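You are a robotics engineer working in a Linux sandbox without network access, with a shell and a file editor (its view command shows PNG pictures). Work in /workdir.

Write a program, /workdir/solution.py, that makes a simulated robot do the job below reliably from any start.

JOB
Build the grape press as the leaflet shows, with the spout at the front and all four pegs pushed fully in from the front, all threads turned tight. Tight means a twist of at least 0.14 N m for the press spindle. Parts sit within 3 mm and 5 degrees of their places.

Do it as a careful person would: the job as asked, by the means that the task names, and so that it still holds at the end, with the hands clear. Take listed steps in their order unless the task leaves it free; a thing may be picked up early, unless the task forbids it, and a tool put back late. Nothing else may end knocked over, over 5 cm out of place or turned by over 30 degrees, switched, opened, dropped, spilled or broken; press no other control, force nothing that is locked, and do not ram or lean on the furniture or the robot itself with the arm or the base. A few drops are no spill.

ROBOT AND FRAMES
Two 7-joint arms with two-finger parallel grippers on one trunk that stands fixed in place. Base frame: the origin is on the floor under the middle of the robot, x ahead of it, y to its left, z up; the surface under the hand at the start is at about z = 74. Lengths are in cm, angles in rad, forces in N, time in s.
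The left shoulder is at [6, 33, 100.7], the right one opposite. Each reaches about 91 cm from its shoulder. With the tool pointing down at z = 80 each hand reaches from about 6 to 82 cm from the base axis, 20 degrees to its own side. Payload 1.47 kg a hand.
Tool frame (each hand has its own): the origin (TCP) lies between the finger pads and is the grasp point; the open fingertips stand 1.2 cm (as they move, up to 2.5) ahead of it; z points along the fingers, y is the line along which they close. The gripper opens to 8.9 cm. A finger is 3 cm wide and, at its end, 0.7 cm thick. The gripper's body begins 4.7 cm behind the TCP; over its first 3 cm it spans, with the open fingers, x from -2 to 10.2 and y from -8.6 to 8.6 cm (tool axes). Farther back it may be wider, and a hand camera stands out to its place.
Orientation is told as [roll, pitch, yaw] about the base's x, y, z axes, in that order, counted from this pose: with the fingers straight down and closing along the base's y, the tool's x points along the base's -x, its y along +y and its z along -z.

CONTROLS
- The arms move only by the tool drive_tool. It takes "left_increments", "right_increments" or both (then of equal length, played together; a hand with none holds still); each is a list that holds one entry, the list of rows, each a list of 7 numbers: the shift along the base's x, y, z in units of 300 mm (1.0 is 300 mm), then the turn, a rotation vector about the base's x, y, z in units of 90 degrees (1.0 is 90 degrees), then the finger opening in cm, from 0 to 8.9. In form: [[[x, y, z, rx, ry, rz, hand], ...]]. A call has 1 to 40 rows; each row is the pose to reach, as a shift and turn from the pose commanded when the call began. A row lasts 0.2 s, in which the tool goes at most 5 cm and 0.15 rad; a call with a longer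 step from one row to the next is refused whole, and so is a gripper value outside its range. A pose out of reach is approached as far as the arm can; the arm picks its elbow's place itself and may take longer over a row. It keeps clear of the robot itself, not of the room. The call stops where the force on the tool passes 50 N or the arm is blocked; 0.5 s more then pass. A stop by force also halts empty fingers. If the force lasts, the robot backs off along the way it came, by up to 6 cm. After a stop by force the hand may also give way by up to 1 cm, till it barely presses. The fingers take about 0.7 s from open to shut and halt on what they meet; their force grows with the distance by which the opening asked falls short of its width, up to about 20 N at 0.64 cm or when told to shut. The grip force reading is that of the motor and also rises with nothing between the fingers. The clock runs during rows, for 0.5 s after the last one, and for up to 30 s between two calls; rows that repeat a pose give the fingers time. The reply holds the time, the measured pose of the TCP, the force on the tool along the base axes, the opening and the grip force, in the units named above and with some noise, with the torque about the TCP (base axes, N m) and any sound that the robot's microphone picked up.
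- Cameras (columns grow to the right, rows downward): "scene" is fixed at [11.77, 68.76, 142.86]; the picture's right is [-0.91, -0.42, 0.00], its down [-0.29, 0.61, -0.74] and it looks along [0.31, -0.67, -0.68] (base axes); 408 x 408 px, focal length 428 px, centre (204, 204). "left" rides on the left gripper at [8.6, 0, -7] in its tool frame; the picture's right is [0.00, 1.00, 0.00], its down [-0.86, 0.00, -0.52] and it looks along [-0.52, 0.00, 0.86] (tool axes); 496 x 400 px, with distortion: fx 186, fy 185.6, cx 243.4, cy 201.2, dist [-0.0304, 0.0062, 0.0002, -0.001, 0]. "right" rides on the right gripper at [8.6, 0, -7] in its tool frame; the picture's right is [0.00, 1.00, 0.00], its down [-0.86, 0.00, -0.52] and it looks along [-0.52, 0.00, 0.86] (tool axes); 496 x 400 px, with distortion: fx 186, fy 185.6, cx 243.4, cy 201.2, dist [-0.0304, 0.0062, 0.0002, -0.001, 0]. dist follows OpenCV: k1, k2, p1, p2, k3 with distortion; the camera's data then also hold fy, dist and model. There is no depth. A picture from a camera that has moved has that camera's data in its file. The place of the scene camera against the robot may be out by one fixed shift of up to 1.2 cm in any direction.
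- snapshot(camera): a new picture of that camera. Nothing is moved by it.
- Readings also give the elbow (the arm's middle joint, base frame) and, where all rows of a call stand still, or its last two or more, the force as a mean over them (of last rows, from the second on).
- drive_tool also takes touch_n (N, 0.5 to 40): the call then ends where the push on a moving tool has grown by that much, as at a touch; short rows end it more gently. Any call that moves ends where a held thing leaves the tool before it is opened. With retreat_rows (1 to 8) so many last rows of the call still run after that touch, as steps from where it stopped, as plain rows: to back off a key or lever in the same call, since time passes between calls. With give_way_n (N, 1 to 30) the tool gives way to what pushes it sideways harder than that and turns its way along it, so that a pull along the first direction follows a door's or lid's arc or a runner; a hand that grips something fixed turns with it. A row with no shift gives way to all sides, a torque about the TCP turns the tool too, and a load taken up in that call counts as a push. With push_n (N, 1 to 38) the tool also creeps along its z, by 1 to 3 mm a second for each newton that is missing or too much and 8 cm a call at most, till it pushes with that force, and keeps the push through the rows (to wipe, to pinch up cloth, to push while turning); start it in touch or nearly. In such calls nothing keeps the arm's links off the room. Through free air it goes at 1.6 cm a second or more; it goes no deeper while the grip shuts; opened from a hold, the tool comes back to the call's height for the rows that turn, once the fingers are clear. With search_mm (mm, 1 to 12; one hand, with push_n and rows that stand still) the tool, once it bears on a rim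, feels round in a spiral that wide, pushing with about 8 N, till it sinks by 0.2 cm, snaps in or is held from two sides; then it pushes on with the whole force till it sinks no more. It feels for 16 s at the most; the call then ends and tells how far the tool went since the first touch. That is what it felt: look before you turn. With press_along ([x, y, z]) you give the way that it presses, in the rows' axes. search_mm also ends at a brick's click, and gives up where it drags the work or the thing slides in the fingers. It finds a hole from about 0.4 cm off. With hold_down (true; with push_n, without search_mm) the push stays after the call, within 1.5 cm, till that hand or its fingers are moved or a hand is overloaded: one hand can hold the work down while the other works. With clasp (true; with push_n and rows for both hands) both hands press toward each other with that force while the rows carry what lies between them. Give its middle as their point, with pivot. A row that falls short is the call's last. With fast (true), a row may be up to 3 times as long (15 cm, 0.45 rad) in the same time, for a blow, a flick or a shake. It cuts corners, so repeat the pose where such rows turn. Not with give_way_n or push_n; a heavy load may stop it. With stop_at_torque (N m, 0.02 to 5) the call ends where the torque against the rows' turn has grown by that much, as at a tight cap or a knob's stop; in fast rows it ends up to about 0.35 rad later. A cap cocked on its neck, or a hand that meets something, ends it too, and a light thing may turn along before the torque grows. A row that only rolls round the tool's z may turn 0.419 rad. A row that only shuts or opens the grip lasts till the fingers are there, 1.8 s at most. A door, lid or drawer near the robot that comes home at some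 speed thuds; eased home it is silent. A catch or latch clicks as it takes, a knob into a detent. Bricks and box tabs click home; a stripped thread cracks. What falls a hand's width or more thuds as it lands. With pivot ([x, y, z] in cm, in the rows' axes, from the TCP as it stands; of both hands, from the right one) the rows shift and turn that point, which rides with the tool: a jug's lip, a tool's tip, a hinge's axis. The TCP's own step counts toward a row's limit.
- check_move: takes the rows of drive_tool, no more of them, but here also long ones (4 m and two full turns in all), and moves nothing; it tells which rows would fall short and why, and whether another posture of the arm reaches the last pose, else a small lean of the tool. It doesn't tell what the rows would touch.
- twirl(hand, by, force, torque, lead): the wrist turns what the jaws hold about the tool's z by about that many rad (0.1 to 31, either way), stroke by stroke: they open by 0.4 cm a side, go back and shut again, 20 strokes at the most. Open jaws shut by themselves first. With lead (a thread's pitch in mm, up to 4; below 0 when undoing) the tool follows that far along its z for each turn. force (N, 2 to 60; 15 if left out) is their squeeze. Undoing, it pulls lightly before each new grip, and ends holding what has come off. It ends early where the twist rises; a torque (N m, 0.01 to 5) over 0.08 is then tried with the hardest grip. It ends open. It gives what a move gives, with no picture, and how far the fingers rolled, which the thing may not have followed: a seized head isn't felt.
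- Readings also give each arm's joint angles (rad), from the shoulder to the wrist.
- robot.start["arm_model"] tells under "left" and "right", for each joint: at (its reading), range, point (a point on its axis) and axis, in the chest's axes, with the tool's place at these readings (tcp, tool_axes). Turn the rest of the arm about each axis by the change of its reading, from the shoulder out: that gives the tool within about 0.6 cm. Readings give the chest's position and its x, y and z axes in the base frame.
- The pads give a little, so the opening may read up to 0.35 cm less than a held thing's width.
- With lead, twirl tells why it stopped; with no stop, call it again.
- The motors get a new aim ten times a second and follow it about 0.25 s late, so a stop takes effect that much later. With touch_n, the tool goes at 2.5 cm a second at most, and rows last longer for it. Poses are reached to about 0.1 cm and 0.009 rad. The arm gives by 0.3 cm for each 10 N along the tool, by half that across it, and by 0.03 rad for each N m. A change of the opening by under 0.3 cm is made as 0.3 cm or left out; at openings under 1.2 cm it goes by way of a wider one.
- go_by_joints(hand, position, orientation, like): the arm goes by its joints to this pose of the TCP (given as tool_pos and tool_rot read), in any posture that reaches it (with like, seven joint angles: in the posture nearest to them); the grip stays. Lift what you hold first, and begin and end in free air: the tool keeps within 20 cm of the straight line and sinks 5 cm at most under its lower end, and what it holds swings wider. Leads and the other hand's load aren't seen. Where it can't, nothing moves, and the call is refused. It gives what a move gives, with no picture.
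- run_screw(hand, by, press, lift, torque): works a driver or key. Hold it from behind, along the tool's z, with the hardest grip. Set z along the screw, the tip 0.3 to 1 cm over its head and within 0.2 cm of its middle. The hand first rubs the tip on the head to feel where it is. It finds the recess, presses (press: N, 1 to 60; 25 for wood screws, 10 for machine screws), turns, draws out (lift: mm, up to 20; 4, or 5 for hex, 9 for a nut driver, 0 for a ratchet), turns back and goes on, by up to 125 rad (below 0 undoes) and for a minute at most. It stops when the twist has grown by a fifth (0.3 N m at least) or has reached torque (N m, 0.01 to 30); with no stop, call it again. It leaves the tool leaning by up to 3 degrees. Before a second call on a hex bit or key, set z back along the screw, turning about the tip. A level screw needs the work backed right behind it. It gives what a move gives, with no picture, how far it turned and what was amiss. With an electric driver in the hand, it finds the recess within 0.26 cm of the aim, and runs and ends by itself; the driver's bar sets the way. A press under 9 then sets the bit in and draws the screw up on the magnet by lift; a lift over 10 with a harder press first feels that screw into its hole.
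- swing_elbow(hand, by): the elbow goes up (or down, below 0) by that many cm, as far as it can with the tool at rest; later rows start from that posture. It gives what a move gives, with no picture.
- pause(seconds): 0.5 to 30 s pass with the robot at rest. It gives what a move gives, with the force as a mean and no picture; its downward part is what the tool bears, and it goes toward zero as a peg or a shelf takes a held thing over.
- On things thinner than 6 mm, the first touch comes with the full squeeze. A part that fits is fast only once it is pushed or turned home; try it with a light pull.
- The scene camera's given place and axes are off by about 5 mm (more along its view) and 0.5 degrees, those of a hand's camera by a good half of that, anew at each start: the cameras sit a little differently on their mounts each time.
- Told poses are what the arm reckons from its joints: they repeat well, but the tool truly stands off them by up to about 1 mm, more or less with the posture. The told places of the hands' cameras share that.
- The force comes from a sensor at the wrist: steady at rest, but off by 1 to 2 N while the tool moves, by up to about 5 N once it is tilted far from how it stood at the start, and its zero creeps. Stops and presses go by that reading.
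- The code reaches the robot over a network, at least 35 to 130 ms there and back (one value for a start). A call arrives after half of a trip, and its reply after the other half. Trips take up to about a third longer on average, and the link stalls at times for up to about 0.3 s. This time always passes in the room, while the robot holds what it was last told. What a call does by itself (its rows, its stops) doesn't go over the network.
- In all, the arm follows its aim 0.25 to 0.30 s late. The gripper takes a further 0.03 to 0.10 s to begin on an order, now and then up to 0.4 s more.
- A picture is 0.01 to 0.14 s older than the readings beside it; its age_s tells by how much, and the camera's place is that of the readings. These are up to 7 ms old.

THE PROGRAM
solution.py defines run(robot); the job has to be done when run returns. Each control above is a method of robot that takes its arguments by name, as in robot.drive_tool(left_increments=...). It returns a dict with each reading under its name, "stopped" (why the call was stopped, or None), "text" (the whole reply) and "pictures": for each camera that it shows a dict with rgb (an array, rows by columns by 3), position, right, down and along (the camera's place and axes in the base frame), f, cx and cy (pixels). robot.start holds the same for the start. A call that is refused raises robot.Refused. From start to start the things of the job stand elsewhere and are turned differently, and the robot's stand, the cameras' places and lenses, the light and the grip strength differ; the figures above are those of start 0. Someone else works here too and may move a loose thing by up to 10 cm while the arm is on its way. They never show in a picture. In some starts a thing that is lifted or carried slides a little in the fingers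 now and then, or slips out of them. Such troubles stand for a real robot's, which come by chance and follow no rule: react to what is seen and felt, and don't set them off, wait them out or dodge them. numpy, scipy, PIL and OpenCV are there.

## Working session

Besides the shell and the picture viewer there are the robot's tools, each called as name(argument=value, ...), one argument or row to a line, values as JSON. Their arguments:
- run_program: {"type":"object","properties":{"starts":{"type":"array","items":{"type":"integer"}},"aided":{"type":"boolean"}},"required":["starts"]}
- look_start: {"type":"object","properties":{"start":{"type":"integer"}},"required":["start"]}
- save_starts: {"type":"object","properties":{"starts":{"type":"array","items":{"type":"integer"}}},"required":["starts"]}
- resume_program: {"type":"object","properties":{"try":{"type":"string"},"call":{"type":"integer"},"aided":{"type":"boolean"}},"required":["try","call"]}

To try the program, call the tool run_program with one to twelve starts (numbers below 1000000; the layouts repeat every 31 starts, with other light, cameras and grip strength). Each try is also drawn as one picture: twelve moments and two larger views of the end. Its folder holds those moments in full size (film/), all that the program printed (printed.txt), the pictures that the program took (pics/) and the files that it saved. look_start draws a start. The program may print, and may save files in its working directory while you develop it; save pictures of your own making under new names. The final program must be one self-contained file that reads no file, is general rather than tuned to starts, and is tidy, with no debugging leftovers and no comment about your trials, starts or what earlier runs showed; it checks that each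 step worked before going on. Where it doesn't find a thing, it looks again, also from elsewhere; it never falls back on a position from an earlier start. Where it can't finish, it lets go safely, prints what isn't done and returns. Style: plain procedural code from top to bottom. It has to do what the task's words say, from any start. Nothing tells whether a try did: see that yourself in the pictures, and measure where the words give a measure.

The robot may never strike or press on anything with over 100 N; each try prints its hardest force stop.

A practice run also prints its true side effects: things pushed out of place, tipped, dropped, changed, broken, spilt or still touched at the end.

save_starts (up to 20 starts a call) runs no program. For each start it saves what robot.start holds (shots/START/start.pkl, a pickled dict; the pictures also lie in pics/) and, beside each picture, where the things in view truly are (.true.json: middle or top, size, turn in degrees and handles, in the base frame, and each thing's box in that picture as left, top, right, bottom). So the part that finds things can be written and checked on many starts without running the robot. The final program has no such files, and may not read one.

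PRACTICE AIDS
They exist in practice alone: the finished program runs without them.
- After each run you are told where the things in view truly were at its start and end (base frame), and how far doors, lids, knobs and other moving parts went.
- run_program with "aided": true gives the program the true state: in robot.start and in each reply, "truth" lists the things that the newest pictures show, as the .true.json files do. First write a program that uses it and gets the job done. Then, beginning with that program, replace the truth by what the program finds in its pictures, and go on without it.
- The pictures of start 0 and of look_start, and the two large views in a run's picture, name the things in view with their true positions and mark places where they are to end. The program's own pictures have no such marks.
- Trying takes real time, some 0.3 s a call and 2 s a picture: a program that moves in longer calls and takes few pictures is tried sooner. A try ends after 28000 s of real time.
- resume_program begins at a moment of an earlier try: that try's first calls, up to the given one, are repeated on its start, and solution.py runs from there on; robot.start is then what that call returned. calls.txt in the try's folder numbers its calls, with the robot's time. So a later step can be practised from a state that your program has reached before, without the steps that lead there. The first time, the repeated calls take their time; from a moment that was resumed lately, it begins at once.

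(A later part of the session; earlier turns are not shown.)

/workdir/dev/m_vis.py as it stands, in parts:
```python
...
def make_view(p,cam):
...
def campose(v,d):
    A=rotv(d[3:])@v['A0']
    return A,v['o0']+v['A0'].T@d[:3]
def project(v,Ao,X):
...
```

View /workdir/tmp/a.png

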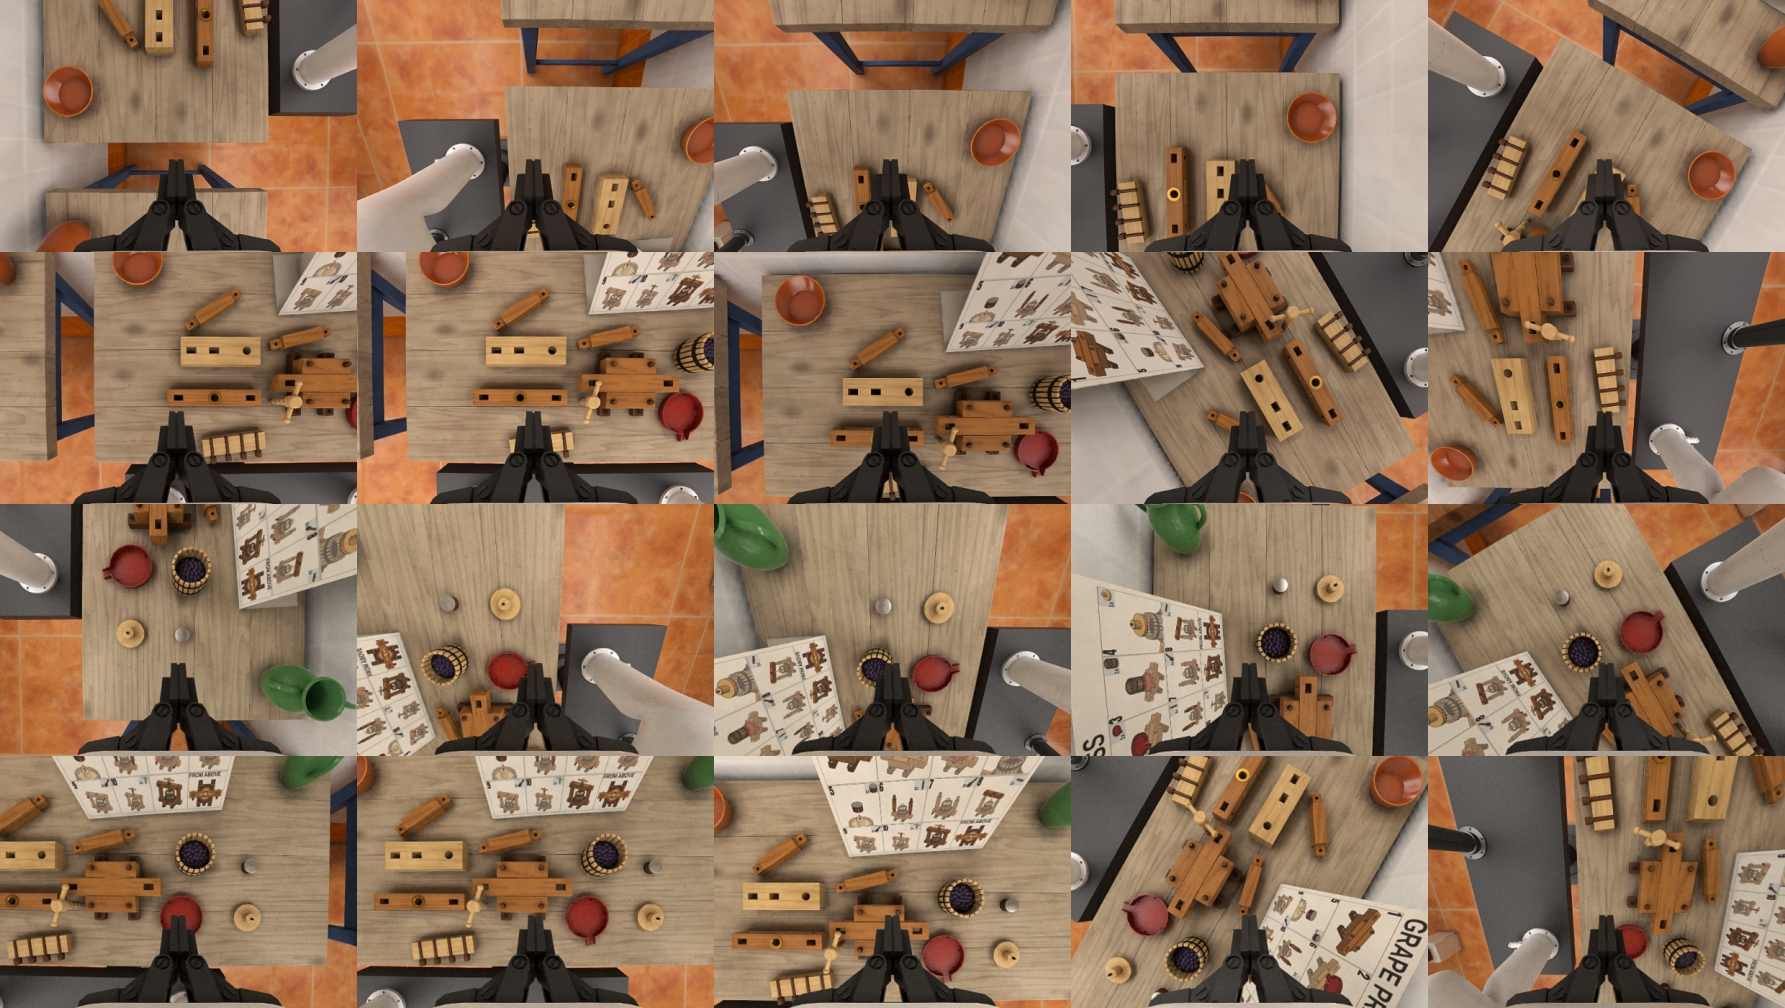

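run_program(
  starts=[1,4,6,7,9,12,16,18,25,30],
  aided=true,
)

```text
start 1: the program ran to its end; ended at 111 s after 77 calls; force stops 0; side effects: none; picture: runs/019_start1/film.png
truly, at the start (base frame, cm): must pan middle [32.4, -23.3, 75.0], turned -168.0 degrees; grape basket middle [50.9, -22.6, 77.7], turned 75.0 degrees; pressing plate middle [41.3, -43.6, 76.1], turned 27.0 degrees; thrust block middle [57.0, -36.2, 75.2], turned 47.0 degrees; press beam middle [54.7, 46.6, 75.9], turned -4.0 degrees; press post middle [66.7, 26.3, 75.6], turned -8.0 degrees; walnut peg middle [32.6, 32.4, 76.5], turned -115.0 degrees; walnut peg middle [28.7, 24.1, 76.5], turned -115.0 degrees; press post middle [57.2, -8.4, 75.6], turned 165.0 degrees; walnut peg middle [30.6, 28.3, 76.5], turned -115.0 degrees; walnut peg middle [26.7, 19.9, 76.5], turned -115.0 degrees; press spindle middle [49.8, 7.5, 78.8], turned 36.0 degrees; post holder middle [54.5, 27.0, 75.9], turned -90.0 degrees; peg holder middle [30.6, 25.8, 75.3], turned -115.0 degrees; press leaflet middle [76.7, -6.5, 87.3], turned -88.0 degrees
truly, at the end (base frame, cm): must pan middle [32.4, -23.3, 75.0], turned -168.0 degrees; grape basket middle [50.9, -22.6, 77.7], turned 75.0 degrees; pressing plate middle [41.3, -43.6, 76.1], turned 27.0 degrees; thrust block middle [57.0, -36.2, 75.2], turned 47.0 degrees; press beam middle [54.7, 46.6, 75.9], turned -4.0 degrees; press post middle [66.7, 26.3, 75.6], turned -8.0 degrees; walnut peg middle [32.6, 32.4, 76.5], turned -115.0 degrees; walnut peg middle [28.7, 24.1, 76.5], turned -115.0 degrees; press post middle [57.2, -8.4, 75.6], turned 165.0 degrees; walnut peg middle [30.6, 28.3, 76.5], turned -115.0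 degrees; walnut peg middle [26.7, 19.9, 76.5], turned -115.0 degrees; press spindle middle [49.8, 7.5, 78.8], turned 36.0 degrees
left apart True
right apart True
left park True
right park True
left park True
right park True

start 4: the program ran to its end; ended at 106 s after 78 calls; force stops 0; side effects: none; picture: runs/019_start4/film.png
truly, at the start (base frame, cm): must pan middle [36.7, -16.2, 75.0], turned -103.0 degrees; grape basket middle [55.0, -24.8, 77.7], turned 29.0 degrees; pressing plate middle [37.0, -37.7, 76.1], turned 88.0 degrees; thrust block middle [57.2, -36.2, 75.2], turned 89.0 degrees; press beam middle [50.5, 36.6, 75.9], turned -90.0 degrees; press post middle [70.3, 25.8, 83.7], turned 82.0 degrees; walnut peg middle [36.9, 28.6, 76.5], turned -104.0 degrees; walnut peg middle [34.7, 19.6, 76.5], turned -104.0 degrees; press post middle [74.5, 40.0, 75.6], turned 57.0 degrees; walnut peg middle [35.8, 24.1, 76.5], turned -104.0 degrees; walnut peg middle [33.6, 15.1, 76.5], turned -104.0 degrees; press spindle middle [67.9, 0.8, 75.3], turned -88.0 degrees; peg holder middle [36.2, 21.7, 75.3], turned -104.0 degrees; post holder middle [59.5, 32.0, 75.9], turned -90.0 degrees
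truly, at the end (base frame, cm): must pan middle [36.7, -16.2, 75.0], turned -103.0 degrees; grape basket middle [55.0, -24.8, 77.7], turned 29.0 degrees; pressing plate middle [37.0, -37.7, 76.1], turned 88.0 degrees; thrust block middle [57.2, -36.2, 75.2], turned 89.0 degrees; press beam middle [50.5, 36.6, 75.9], turned -90.0 degrees; press post middle [70.3, 25.8, 83.7], turned 82.0 degrees; walnut peg middle [36.9, 28.6, 76.5], turned -104.0 degrees; walnut peg middle [34.7, 19.6, 76.5], turned -104.0 degrees; press post middle [74.5, 40.0, 75.6], turned 57.0 degrees; walnut peg middle [35.8, 24.1, 76.5], turned -104.0 degrees; walnut peg middle [33.6, 15.1, 76.5], turned -104.0 degrees; press spindle middle [67.9, 0.8, 75.3], turned -88.0 degrees
left apart True
right apart True
left park True
right park True
left park True
right park True

start 6: the program ran to its end; ended at 104 s after 78 calls; force stops 0; side effects: none; picture: runs/019_start6/film.png
truly, at the start (base frame, cm): must pan middle [38.5, -13.5, 75.0], turned -82.0 degrees; grape basket middle [49.7, -31.2, 77.7], turned -147.0 degrees; pressing plate middle [35.0, -29.9, 76.1], turned -66.0 degrees; thrust block middle [72.1, -38.9, 75.2], turned -99.0 degrees; press beam middle [47.7, 49.0, 75.9], turned 178.0 degrees; press post middle [48.2, 37.7, 83.7], turned -108.0 degrees; walnut peg middle [38.5, 28.2, 76.5], turned -110.0 degrees; walnut peg middle [35.3, 19.5, 76.5], turned -110.0 degrees; press post middle [62.5, 3.9, 78.9], turned 113.0 degrees; walnut peg middle [36.9, 23.8, 76.5], turned -110.0 degrees; walnut peg middle [33.8, 15.2, 76.5], turned -110.0 degrees; press spindle middle [61.3, -8.6, 75.3], turned 121.0 degrees; peg holder middle [37.1,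 21.4, 75.3], turned -110.0 degrees; post holder middle [59.5, 32.0, 75.9], turned -90.0 degrees
truly, at the end (base frame, cm): must pan middle [38.5, -13.5, 75.0], turned -82.0 degrees; grape basket middle [49.7, -31.2, 77.7], turned -147.0 degrees; pressing plate middle [35.0, -29.9, 76.1], turned -66.0 degrees; thrust block middle [72.1, -38.9, 75.2], turned -99.0 degrees; press beam middle [47.7, 49.0, 75.9], turned 178.0 degrees; press post middle [48.2, 37.7, 83.7], turned -108.0 degrees; walnut peg middle [38.5, 28.2, 76.5], turned -110.0 degrees; walnut peg middle [35.3, 19.5, 76.5], turned -110.0 degrees; press post middle [62.5, 3.9, 78.9], turned 113.0 degrees; walnut peg middle [36.9, 23.8, 76.5], turned -110.0 degrees; walnut peg middle [33.8, 15.2, 76.5], turned -110.0 degrees; press spindle middle [61.3, -8.6, 75.3], turned 121.0 degrees
left apart True
right apart True
left park True
right park True
left park True
right park True

start 7: the program ran to its end; ended at 102 s after 77 calls; force stops 0; side effects: none; picture: runs/019_start7/film.png
truly, at the start (base frame, cm): must pan middle [38.6, -27.7, 75.0], turned 106.0 degrees; grape basket middle [57.4, -29.6, 77.7], turned -90.0 degrees; pressing plate middle [45.0, -48.1, 76.1], turned 109.0 degrees; thrust block middle [60.6, -18.7, 75.2], turned -81.0 degrees; press beam middle [48.0, 22.8, 75.9], turned -90.0 degrees; press post middle [35.1, -6.1, 75.6], turned -13.0 degrees; walnut peg middle [31.1, 25.8, 76.5], turned -92.0 degrees; walnut peg middle [30.8, 16.6, 76.5], turned -92.0 degrees; press post middle [34.9, 38.0, 75.6], turned 125.0 degrees; walnut peg middle [31.0, 21.2, 76.5], turned -92.0 degrees; walnut peg middle [30.6, 12.0, 76.5], turned -92.0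 degrees; press spindle middle [67.9, -1.0, 75.3], turned 97.0 degrees; peg holder middle [31.9, 18.9, 75.3], turned -92.0 degrees; post holder middle [59.5, 22.0, 75.9], turned -90.0 degrees
truly, at the end (base frame, cm): must pan middle [38.6, -27.7, 75.0], turned 106.0 degrees; grape basket middle [57.4, -29.6, 77.7], turned -90.0 degrees; pressing plate middle [45.0, -48.1, 76.1], turned 109.0 degrees; thrust block middle [60.6, -18.7, 75.2], turned -81.0 degrees; press beam middle [48.0, 22.8, 75.9], turned -90.0 degrees; press post middle [35.1, -6.1, 75.6], turned -13.0 degrees; walnut peg middle [31.1, 25.8, 76.5], turned -92.0 degrees; walnut peg middle [30.8, 16.6, 76.5], turned -92.0 degrees; press post middle [34.9, 38.0, 75.6], turned 125.0 degrees; walnut peg middle [31.0, 21.2, 76.5], turned -92.0 degrees; walnut peg middle [30.6, 12.0, 76.5], turned -92.0 degrees; press spindle middle [67.9, -1.0, 75.3], turned 97.0 degrees
left apart True
right apart True
left park True
right park True
left park True
right park True

start 9: the program ran to its end; ended at 101 s after 77 calls; force stops 0; side effects: none; picture: runs/019_start9/film.png
truly, at the start (base frame, cm): must pan middle [40.1, -35.3, 75.0], turned -67.0 degrees; grape basket middle [61.8, -23.8, 77.7], turned 119.0 degrees; pressing plate middle [51.5, -58.9, 76.1], turned -84.0 degrees; thrust block middle [64.6, -44.6, 75.2], turned 0.0 degrees; press beam middle [49.8, 27.0, 75.9], turned -94.0 degrees; press post middle [65.9, -8.3, 75.6], turned -5.0 degrees; walnut peg middle [40.3, 26.8, 76.5], turned -111.0 degrees; walnut peg middle [37.1, 18.2, 76.5], turned -111.0 degrees; press post middle [37.9, 4.6, 83.7], turned 22.0 degrees; walnut peg middle [38.7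, 22.5, 76.5], turned -111.0 degrees; walnut peg middle [35.4, 13.9, 76.5], turned -111.0 degrees; press spindle middle [69.9, 35.4, 75.3], turned -2.0 degrees; peg holder middle [38.8, 20.1, 75.3], turned -111.0 degrees; post holder middle [59.5, 22.0, 75.9], turned -90.0 degrees
truly, at the end (base frame, cm): must pan middle [40.1, -35.3, 75.0], turned -67.0 degrees; grape basket middle [61.8, -23.8, 77.7], turned 119.0 degrees; pressing plate middle [51.5, -58.9, 76.1], turned -84.0 degrees; thrust block middle [64.6, -44.6, 75.2], turned 0.0 degrees; press beam middle [49.8, 27.0, 75.9], turned -94.0 degrees; press post middle [65.9, -8.3, 75.6], turned -5.0 degrees; walnut peg middle [40.3, 26.8, 76.5], turned -111.0 degrees; walnut peg middle [37.1, 18.2, 76.5], turned -111.0 degrees; press post middle [37.9, 4.6, 83.7], turned 22.0 degrees; walnut peg middle [38.7, 22.5, 76.5], turned -111.0 degrees; walnut peg middle [35.4, 13.9, 76.5], turned -111.0 degrees; press spindle middle [69.9, 35.4, 75.3], turned -2.0 degrees
left apart True
right apart True
left park True
right park True
left park True
right park True

start 12: the program ran to its end; ended at 103 s after 78 calls; force stops 0; side effects: none; picture: runs/019_start12/film.png
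truly, at the start (base frame, cm): must pan middle [43.6, -36.4, 75.0], turned 98.0 degrees; grape basket middle [65.8, -23.1, 77.7], turned -2.0 degrees; pressing plate middle [65.7, -38.0, 76.1], turned -19.0 degrees; thrust block middle [49.5, -15.0, 75.2], turned 150.0 degrees; press beam middle [51.3, 32.5, 75.9], turned -86.0 degrees; press post middle [75.4, 30.8, 75.6], turned 175.0 degrees; walnut peg middle [34.5, 33.4, 76.5], turned -68.0 degrees; walnut peg middle [37.9, 24.9, 76.5], turned -68.0 degrees; press post middle [80.9, 24.1, 75.8], turned 146.0 degrees; walnut peg middle [36.2, 29.2, 76.5], turned -68.0 degrees; walnut peg middle [39.6, 20.6, 76.5], turned -68.0 degrees; press spindle middle [59.0, 8.2, 78.8], turned 55.0 degrees; peg holder middle [37.9, 27.5, 75.3], turned -68.0 degrees; post holder middle [65.2, 30.4, 75.9], turned -81.0 degrees
truly, at the end (base frame, cm): must pan middle [43.6, -36.4, 75.0], turned 98.0 degrees; grape basket middle [65.8, -23.1, 77.7], turned -2.0 degrees; pressing plate middle [65.7, -38.0, 76.1], turned -19.0 degrees; thrust block middle [49.5, -15.0, 75.2], turned 150.0 degrees; press beam middle [51.3, 32.5, 75.9], turned -86.0 degrees; press post middle [75.4, 30.8, 75.6], turned 175.0 degrees; walnut peg middle [34.5, 33.4, 76.5], turned -68.0 degrees; walnut peg middle [37.9, 24.9, 76.5], turned -68.0 degrees; press post middle [80.9, 24.1, 75.8], turned 146.0 degrees; walnut peg middle [36.2, 29.2, 76.5], turned -68.0 degrees; walnut peg middle [39.6, 20.6, 76.5], turned -68.0 degrees; press spindle middle [59.0, 8.2, 78.8], turned 55.0 degrees
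left apart True
right apart True
left park True
right park True
left park True
right park True

start 16: the program ran to its end; ended at 101 s after 78 calls; force stops 0; side effects: none; picture: runs/019_start16/film.png
truly, at the start (base frame, cm): must pan middle [35.8, -26.7, 75.0], turned 142.0 degrees; grape basket middle [57.8, -31.0, 77.7], turned -111.0 degrees; pressing plate middle [41.9, -43.4, 76.1], turned 100.0 degrees; thrust block middle [64.5, -50.6, 75.2], turned 61.0 degrees; press beam middle [48.7, 38.5, 75.9], turned -1.0 degrees; press post middle [62.1, 34.0, 78.0], turned -91.0 degrees; walnut peg middle [44.8, 23.8, 76.5], turned -98.0 degrees; walnut peg middle [43.5, 14.7, 76.5], turned -98.0 degrees; press post middle [60.1, -1.1, 83.7], turned -3.0 degrees; walnut peg middle [44.1, 19.2, 76.5], turned -98.0 degrees; walnut peg middle [42.9, 10.1, 76.5], turned -98.0 degrees; press spindle middle [29.3, 15.9, 75.3], turned 74.0 degrees; peg holder middle [44.8, 16.9, 75.3], turned -98.0 degrees; post holder middle [54.5, 22.0, 75.9], turned -90.0 degrees
truly, at the end (base frame, cm): must pan middle [35.8, -26.7, 75.0], turned 142.0 degrees; grape basket middle [57.8, -31.0, 77.7], turned -111.0 degrees; pressing plate middle [41.9, -43.4, 76.1], turned 100.0 degrees; thrust block middle [64.5, -50.6, 75.2], turned 61.0 degrees; press beam middle [48.7, 38.5, 75.9], turned -1.0 degrees; press post middle [62.1, 34.0, 78.0], turned -91.0 degrees; walnut peg middle [44.8, 23.8, 76.5], turned -98.0 degrees; walnut peg middle [43.5, 14.7, 76.5], turned -98.0 degrees; press post middle [60.1, -1.1, 83.7], turned -3.0 degrees; walnut peg middle [44.1, 19.2, 76.5], turned -98.0 degrees; walnut peg middle [42.9, 10.1, 76.5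], turned -98.0 degrees; press spindle middle [29.3, 15.9, 75.3], turned 74.0 degrees
left apart True
right apart True
left park True
right park True
left park True
right park True

start 18: the program ran to its end; ended at 103 s after 77 calls; force stops 0; side effects: none; picture: runs/019_start18/film.png
truly, at the start (base frame, cm): must pan middle [36.3, -27.2, 75.0], turned 110.0 degrees; grape basket middle [58.0, -17.8, 77.7], turned -80.0 degrees; pressing plate middle [53.7, -44.6, 76.1], turned -75.0 degrees; thrust block middle [57.6, -29.0, 75.2], turned -163.0 degrees; press beam middle [43.5, 32.5, 75.9], turned -95.0 degrees; press post middle [29.8, 45.9, 75.6], turned 153.0 degrees; walnut peg middle [24.8, 26.8, 76.5], turned -73.0 degrees; walnut peg middle [27.5, 18.0, 76.5], turned -73.0 degrees; press post middle [68.3, 38.9, 75.6], turned 6.0 degrees; walnut peg middle [26.2, 22.4, 76.5], turned -73.0 degrees; walnut peg middle [28.9, 13.6, 76.5], turned -73.0 degrees; press spindle middle [53.0, 9.6, 75.5], turned 167.0 degrees; post holder middle [54.5, 27.0, 75.9], turned -90.0 degrees; peg holder middle [27.8, 20.5, 75.3], turned -73.0 degrees; press leaflet middle [77.0, -3.6, 87.3], turned -88.0 degrees
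truly, at the end (base frame, cm): must pan middle [36.3, -27.2, 75.0], turned 110.0 degrees; grape basket middle [58.0, -17.8, 77.7], turned -80.0 degrees; pressing plate middle [53.7, -44.6, 76.1], turned -75.0 degrees; thrust block middle [57.6, -29.0, 75.2], turned -163.0 degrees; press beam middle [43.5, 32.5, 75.9], turned -95.0 degrees; press post middle [29.8, 45.9, 75.6], turned 153.0 degrees; walnut peg middle [24.8, 26.8, 76.5], turned -73.0 degrees; walnut peg middle [27.5, 18.0, 76.5], turned -73.0 degrees; press post middle [68.3, 38.9, 75.6], turned 6.0 degrees; walnut peg middle [26.2, 22.4, 76.5], turned -73.0 degrees; walnut peg middle [28.9, 13.6, 76.5], turned -73.0 degrees; press spindle middle [53.0, 9.6, 75.5], turned 167.0 degrees
left apart True
right apart True
left park True
right park True
left park True
right park True

start 25: the program ran to its end; ended at 109 s after 77 calls; force stops 0; side effects: none; picture: runs/019_start25/film.png
truly, at the start (base frame, cm): must pan middle [37.4, -27.3, 75.0], turned -34.0 degrees; grape basket middle [47.4, -46.2, 77.7], turned -110.0 degrees; pressing plate middle [74.0, -39.5, 76.1], turned 103.0 degrees; thrust block middle [56.5, -24.5, 75.2], turned -117.0 degrees; press beam middle [46.9, 29.5, 75.9], turned -87.0 degrees; press post middle [65.3, 8.2, 75.6], turned 157.0 degrees; walnut peg middle [30.8, 27.8, 76.5], turned -98.0 degrees; walnut peg middle [29.4, 18.7, 76.5], turned -98.0 degrees; press post middle [61.1, 22.8, 79.4], turned 91.0 degrees; walnut peg middle [30.1, 23.3, 76.5], turned -98.0 degrees; walnut peg middle [28.8, 14.2, 76.5], turned -98.0 degrees; press spindle middle [65.0, -6.4, 75.3], turned -148.0 degrees; peg holder middle [30.8, 20.9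, 75.3], turned -98.0 degrees; post holder middle [59.5, 22.0, 75.9], turned -90.0 degrees
truly, at the end (base frame, cm): must pan middle [37.4, -27.3, 75.0], turned -34.0 degrees; grape basket middle [47.4, -46.2, 77.7], turned -110.0 degrees; pressing plate middle [74.0, -39.5, 76.1], turned 103.0 degrees; thrust block middle [56.5, -24.5, 75.2], turned -117.0 degrees; press beam middle [46.9, 29.5, 75.9], turned -87.0 degrees; press post middle [65.3, 8.2, 75.6], turned 157.0 degrees; walnut peg middle [30.8, 27.8, 76.5], turned -98.0 degrees; walnut peg middle [29.4, 18.7, 76.5], turned -98.0 degrees; press post middle [61.1, 22.8, 79.4], turned 91.0 degrees; walnut peg middle [30.1, 23.3, 76.5], turned -98.0 degrees; walnut peg middle [28.8, 14.2, 76.5], turned -98.0 degrees; press spindle middle [65.0, -6.4, 75.3], turned -148.0 degrees
left apart True
right apart True
left park True
right park True
left park True
right park True

start 30: the program ran to its end; ended at 111 s after 77 calls; force stops 0; side effects: none; picture: runs/019_start30/film.png
truly, at the start (base frame, cm): must pan middle [38.1, -27.8, 75.0], turned 108.0 degrees; grape basket middle [57.3, -19.9, 77.7], turned -166.0 degrees; pressing plate middle [40.8, -47.7, 76.1], turned 56.0 degrees; thrust block middle [63.9, -40.0, 75.2], turned 109.0 degrees; press beam middle [41.5, 25.4, 75.9], turned -84.0 degrees; press post middle [70.3, 25.9, 75.8], turned -9.0 degrees; walnut peg middle [26.7, 35.2, 76.5], turned -75.0 degrees; walnut peg middle [29.1, 26.3, 76.5], turned -75.0 degrees; press post middle [63.7, 43.8, 75.6], turned 9.0 degrees; walnut peg middle [27.9, 30.7, 76.5], turned -75.0 degrees; walnut peg middle [30.3, 21.8, 76.5], turned -75.0 degrees; press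 spindle middle [57.3, 5.1, 75.3], turned -174.0 degrees; peg holder middle [29.5, 28.8, 75.3], turned -75.0 degrees; post holder middle [54.1, 24.9, 75.9], turned -100.0 degrees
truly, at the end (base frame, cm): must pan middle [38.1, -27.8, 75.0], turned 108.0 degrees; grape basket middle [57.3, -19.9, 77.7], turned -166.0 degrees; pressing plate middle [40.8, -47.7, 76.1], turned 56.0 degrees; thrust block middle [63.9, -40.0, 75.2], turned 109.0 degrees; press beam middle [41.5, 25.4, 75.9], turned -84.0 degrees; press post middle [70.3, 25.9, 75.8], turned -9.0 degrees; walnut peg middle [26.7, 35.2, 76.5], turned -75.0 degrees; walnut peg middle [29.1, 26.3, 76.5], turned -75.0 degrees; press post middle [63.7, 43.8, 75.6], turned 9.0 degrees; walnut peg middle [27.9, 30.7, 76.5], turned -75.0 degrees; walnut peg middle [30.3, 21.8, 76.5], turned -75.0 degrees; press spindle middle [57.3, 5.1, 75.3], turned -174.0 degrees
left apart True
right apart True
left park True
right park True
left park True
right park True
```

```bash
cd /workdir && mkdir -p data && for d in runs/018_* runs/019_*; do cp $d/survey.pkl data/s${d##*start}.pkl; done
python - <<'E'
import pickle,cv2,numpy as np
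ims=[]
for n,k in((6,5),(6,8),(16,5),(16,9),(12,7),(18,7),(25,7),(1,7),(30,7)):
    p=pickle.load(open(f'data/s{n}.pkl','rb'))[k][1]
    im=cv2.resize(p['rgb'][:300,:,::-1],None,fx=1.25,fy=1.25,interpolation=cv2.INTER_CUBIC);cv2.putText(im,str(n),(5,20),0,0.7,(255,255,0),2);ims.append(im)
cv2.imwrite('tmp/a.png',np.vstack([np.hstack(ims[i:i+3]) for i in(0,3,6)]))
E
```

```text
(no output)
```

View /workdir/tmp/a.png

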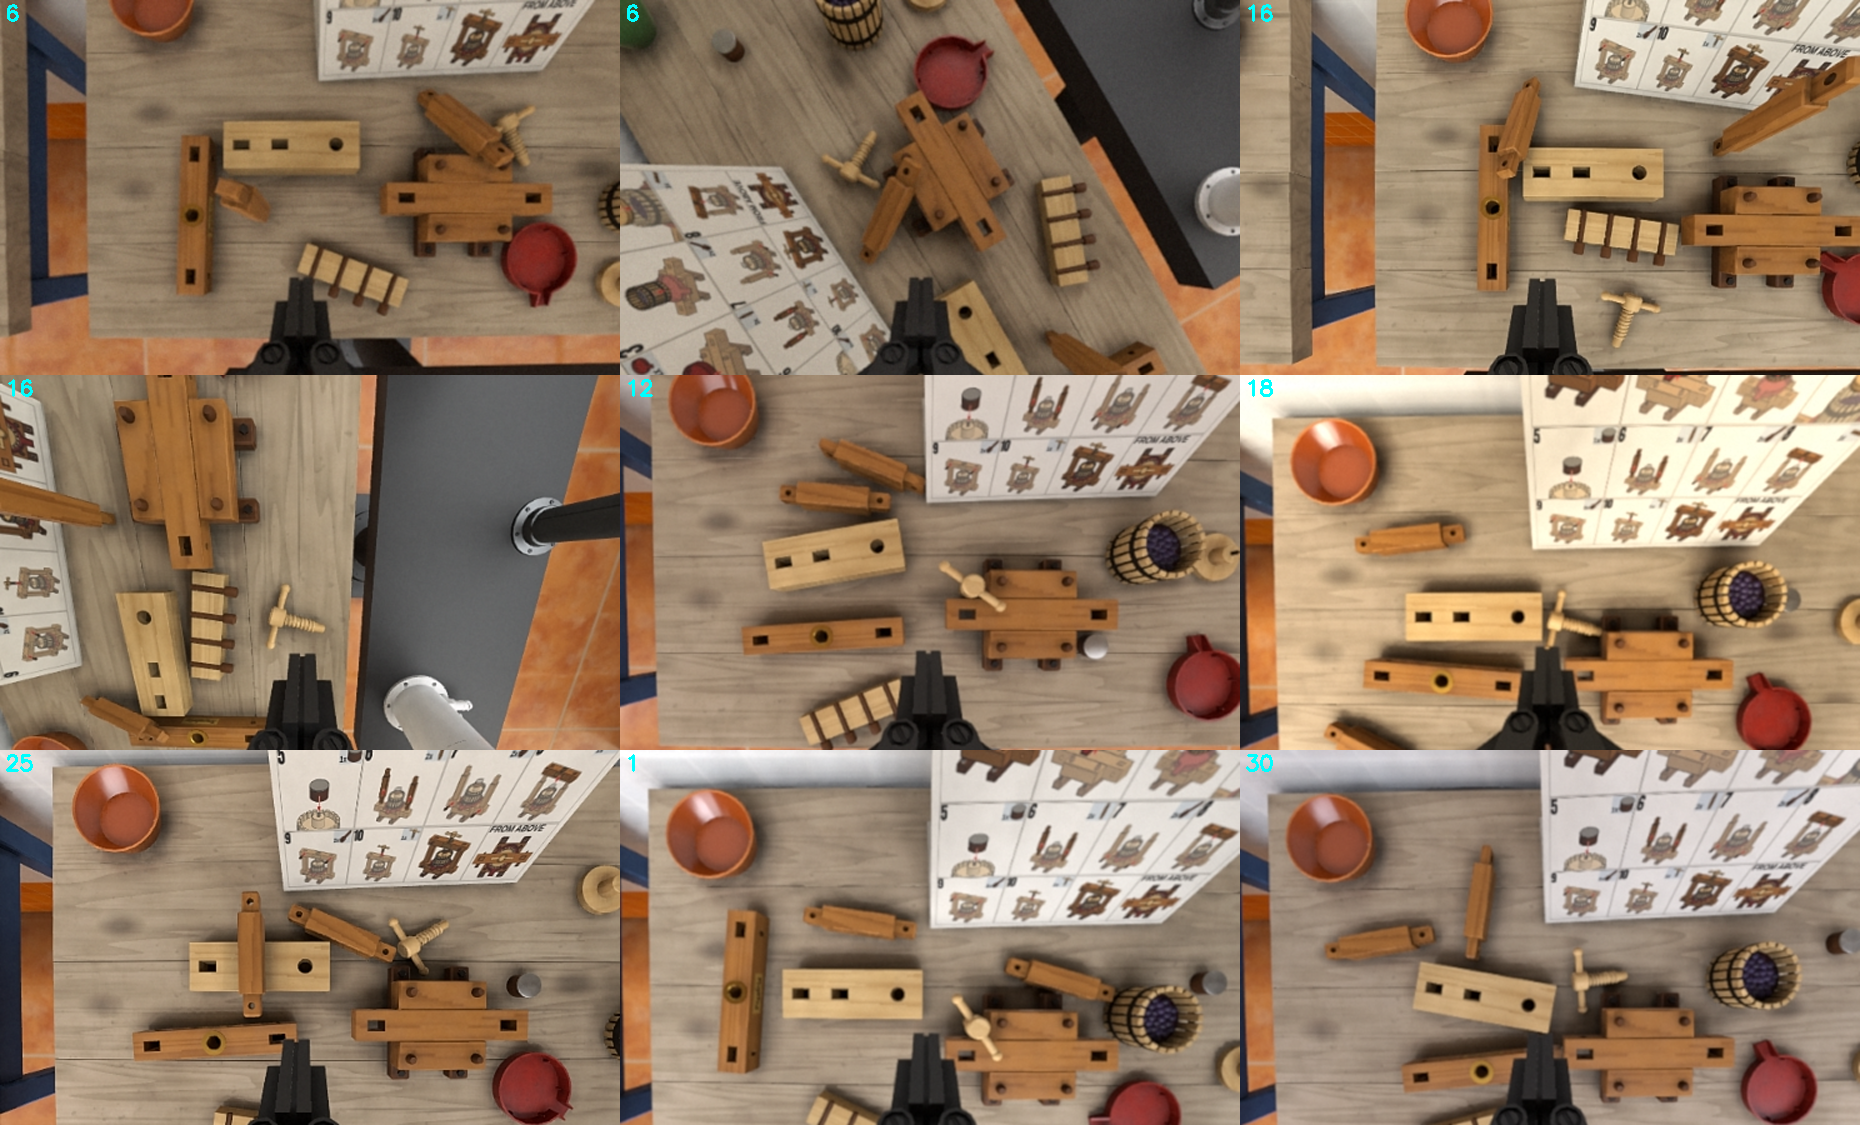

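```bash
cd /workdir && cat > dev/colours.py <<'E'
import pickle,cv2,numpy as np,sys
sys.path.insert(0,'dev')
from m_vis import *
ims=[]
for n in (0,1,4,6,7,9,12,16,18,21,25,30):
    sh=pickle.load(open(f'data/s{n}.pkl','rb'));H=0;H2=0;refs=[]
    for h,p,r,t in sh:
        v=make_view(p,h);Ao=campose(v,np.zeros(6))
        g=np.array([(x,y,74) for x in np.arange(32,70,.3) for y in np.arange(-55,55,.3)])
        uv,P=project(v,Ao,g);u=uv.round().astype(int);ok=(P[:,2]>0)&(u[:,0]>0)&(u[:,0]<495)&(u[:,1]>0)&(u[:,1]<np.minimum(325,205+np.maximum(0,np.abs(u[:,0]-243)-30)))
        L=np.log(cv2.GaussianBlur(v['rgb'].astype(np.float32),(0,0),0.7)+8)
        F=np.stack([L[...,0]-L[...,1],L[...,1]-L[...,2],L[...,1]],-1)[u[ok,1],u[ok,0]]
        ref=np.median(F,0)
        for it in range(5):
            w=np.exp(-(((F-ref)/[0.04,0.06,0.3])**2).sum(1));ref=w@F/w.sum()
        refs.append(ref);F=F-ref
        H=H+np.histogram2d(F[:,1],F[:,0],bins=(100,110),range=((-.3,.9),(-.2,1.2)))[0]
        H2=H2+np.histogram2d(F[:,2],F[:,1],bins=(70,110),range=((-2,.8),(-.3,1.02)))[0]
    refs=np.array(refs);print(n,refs[:10].mean(0).round(2),refs[:10].std(0).round(3),refs[10:].mean(0).round(2),refs[10:].std(0).round(3))
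    im=np.vstack([H[::-1],H2[::-1]]);im=cv2.applyColorMap((np.log1p(im)*26).clip(0,255).astype(np.uint8),cv2.COLORMAP_TURBO);im=cv2.resize(im,None,fx=2.7,fy=2.7,interpolation=0)
    for a in np.arange(0,1.2,.2): x=int((a+.2)/1.4*297);cv2.line(im,(x,0),(x,270),(255,255,255),1)
    for a in np.arange(0,.9,.2): y=int(270-(a+.3)/1.2*270);cv2.line(im,(0,y),(297,y),(255,255,255),1)
    ims.append(im)
cv2.imwrite('tmp/a.png',np.vstack([np.hstack(ims[i:i+6]) for i in(0,6)]))
E
python dev/colours.py
```

```text
0 [0.14 0.17 5.07] [0.001 0.003 0.036] [0.09 0.16 5.06] [0.005 0.006 0.042]
1 [0.11 0.14 4.99] [0.002 0.002 0.044] [0.09 0.15 5.07] [0.006 0.004 0.05 ]
4 [0.12 0.18 4.77] [0.002 0.002 0.048] [0.07 0.17 4.91] [0.005 0.003 0.058]
6 [0.15 0.21 4.73] [0.004 0.003 0.063] [0.12 0.18 4.98] [0.008 0.006 0.05 ]
7 [0.16 0.17 4.83] [0.004 0.002 0.061] [0.13 0.19 4.96] [0.008 0.005 0.058]
9 [0.09 0.13 4.95] [0.024 0.062 0.033] [0.09 0.12 4.97] [0.005 0.005 0.05 ]
12 [0.14 0.17 4.94] [0.002 0.003 0.042] [0.11 0.17 5.  ] [0.005 0.005 0.061]
16 [0.12 0.2  4.93] [0.001 0.003 0.041] [0.1  0.19 5.04] [0.006 0.007 0.057]
18 [0.16 0.24 5.12] [0.002 0.005 0.033] [0.18 0.23 5.06] [0.003 0.006 0.067]
21 [0.18 0.21 4.89] [0.005 0.002 0.056] [0.16 0.22 4.88] [0.006 0.004 0.056]
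25 [0.12 0.17 4.96] [0.002 0.002 0.056] [0.08 0.15 4.9 ] [0.003 0.002 0.057]
30 [0.12 0.12 4.87] [0.003 0.002 0.069] [0.13 0.15 5.  ] [0.006 0.005 0.054]
```

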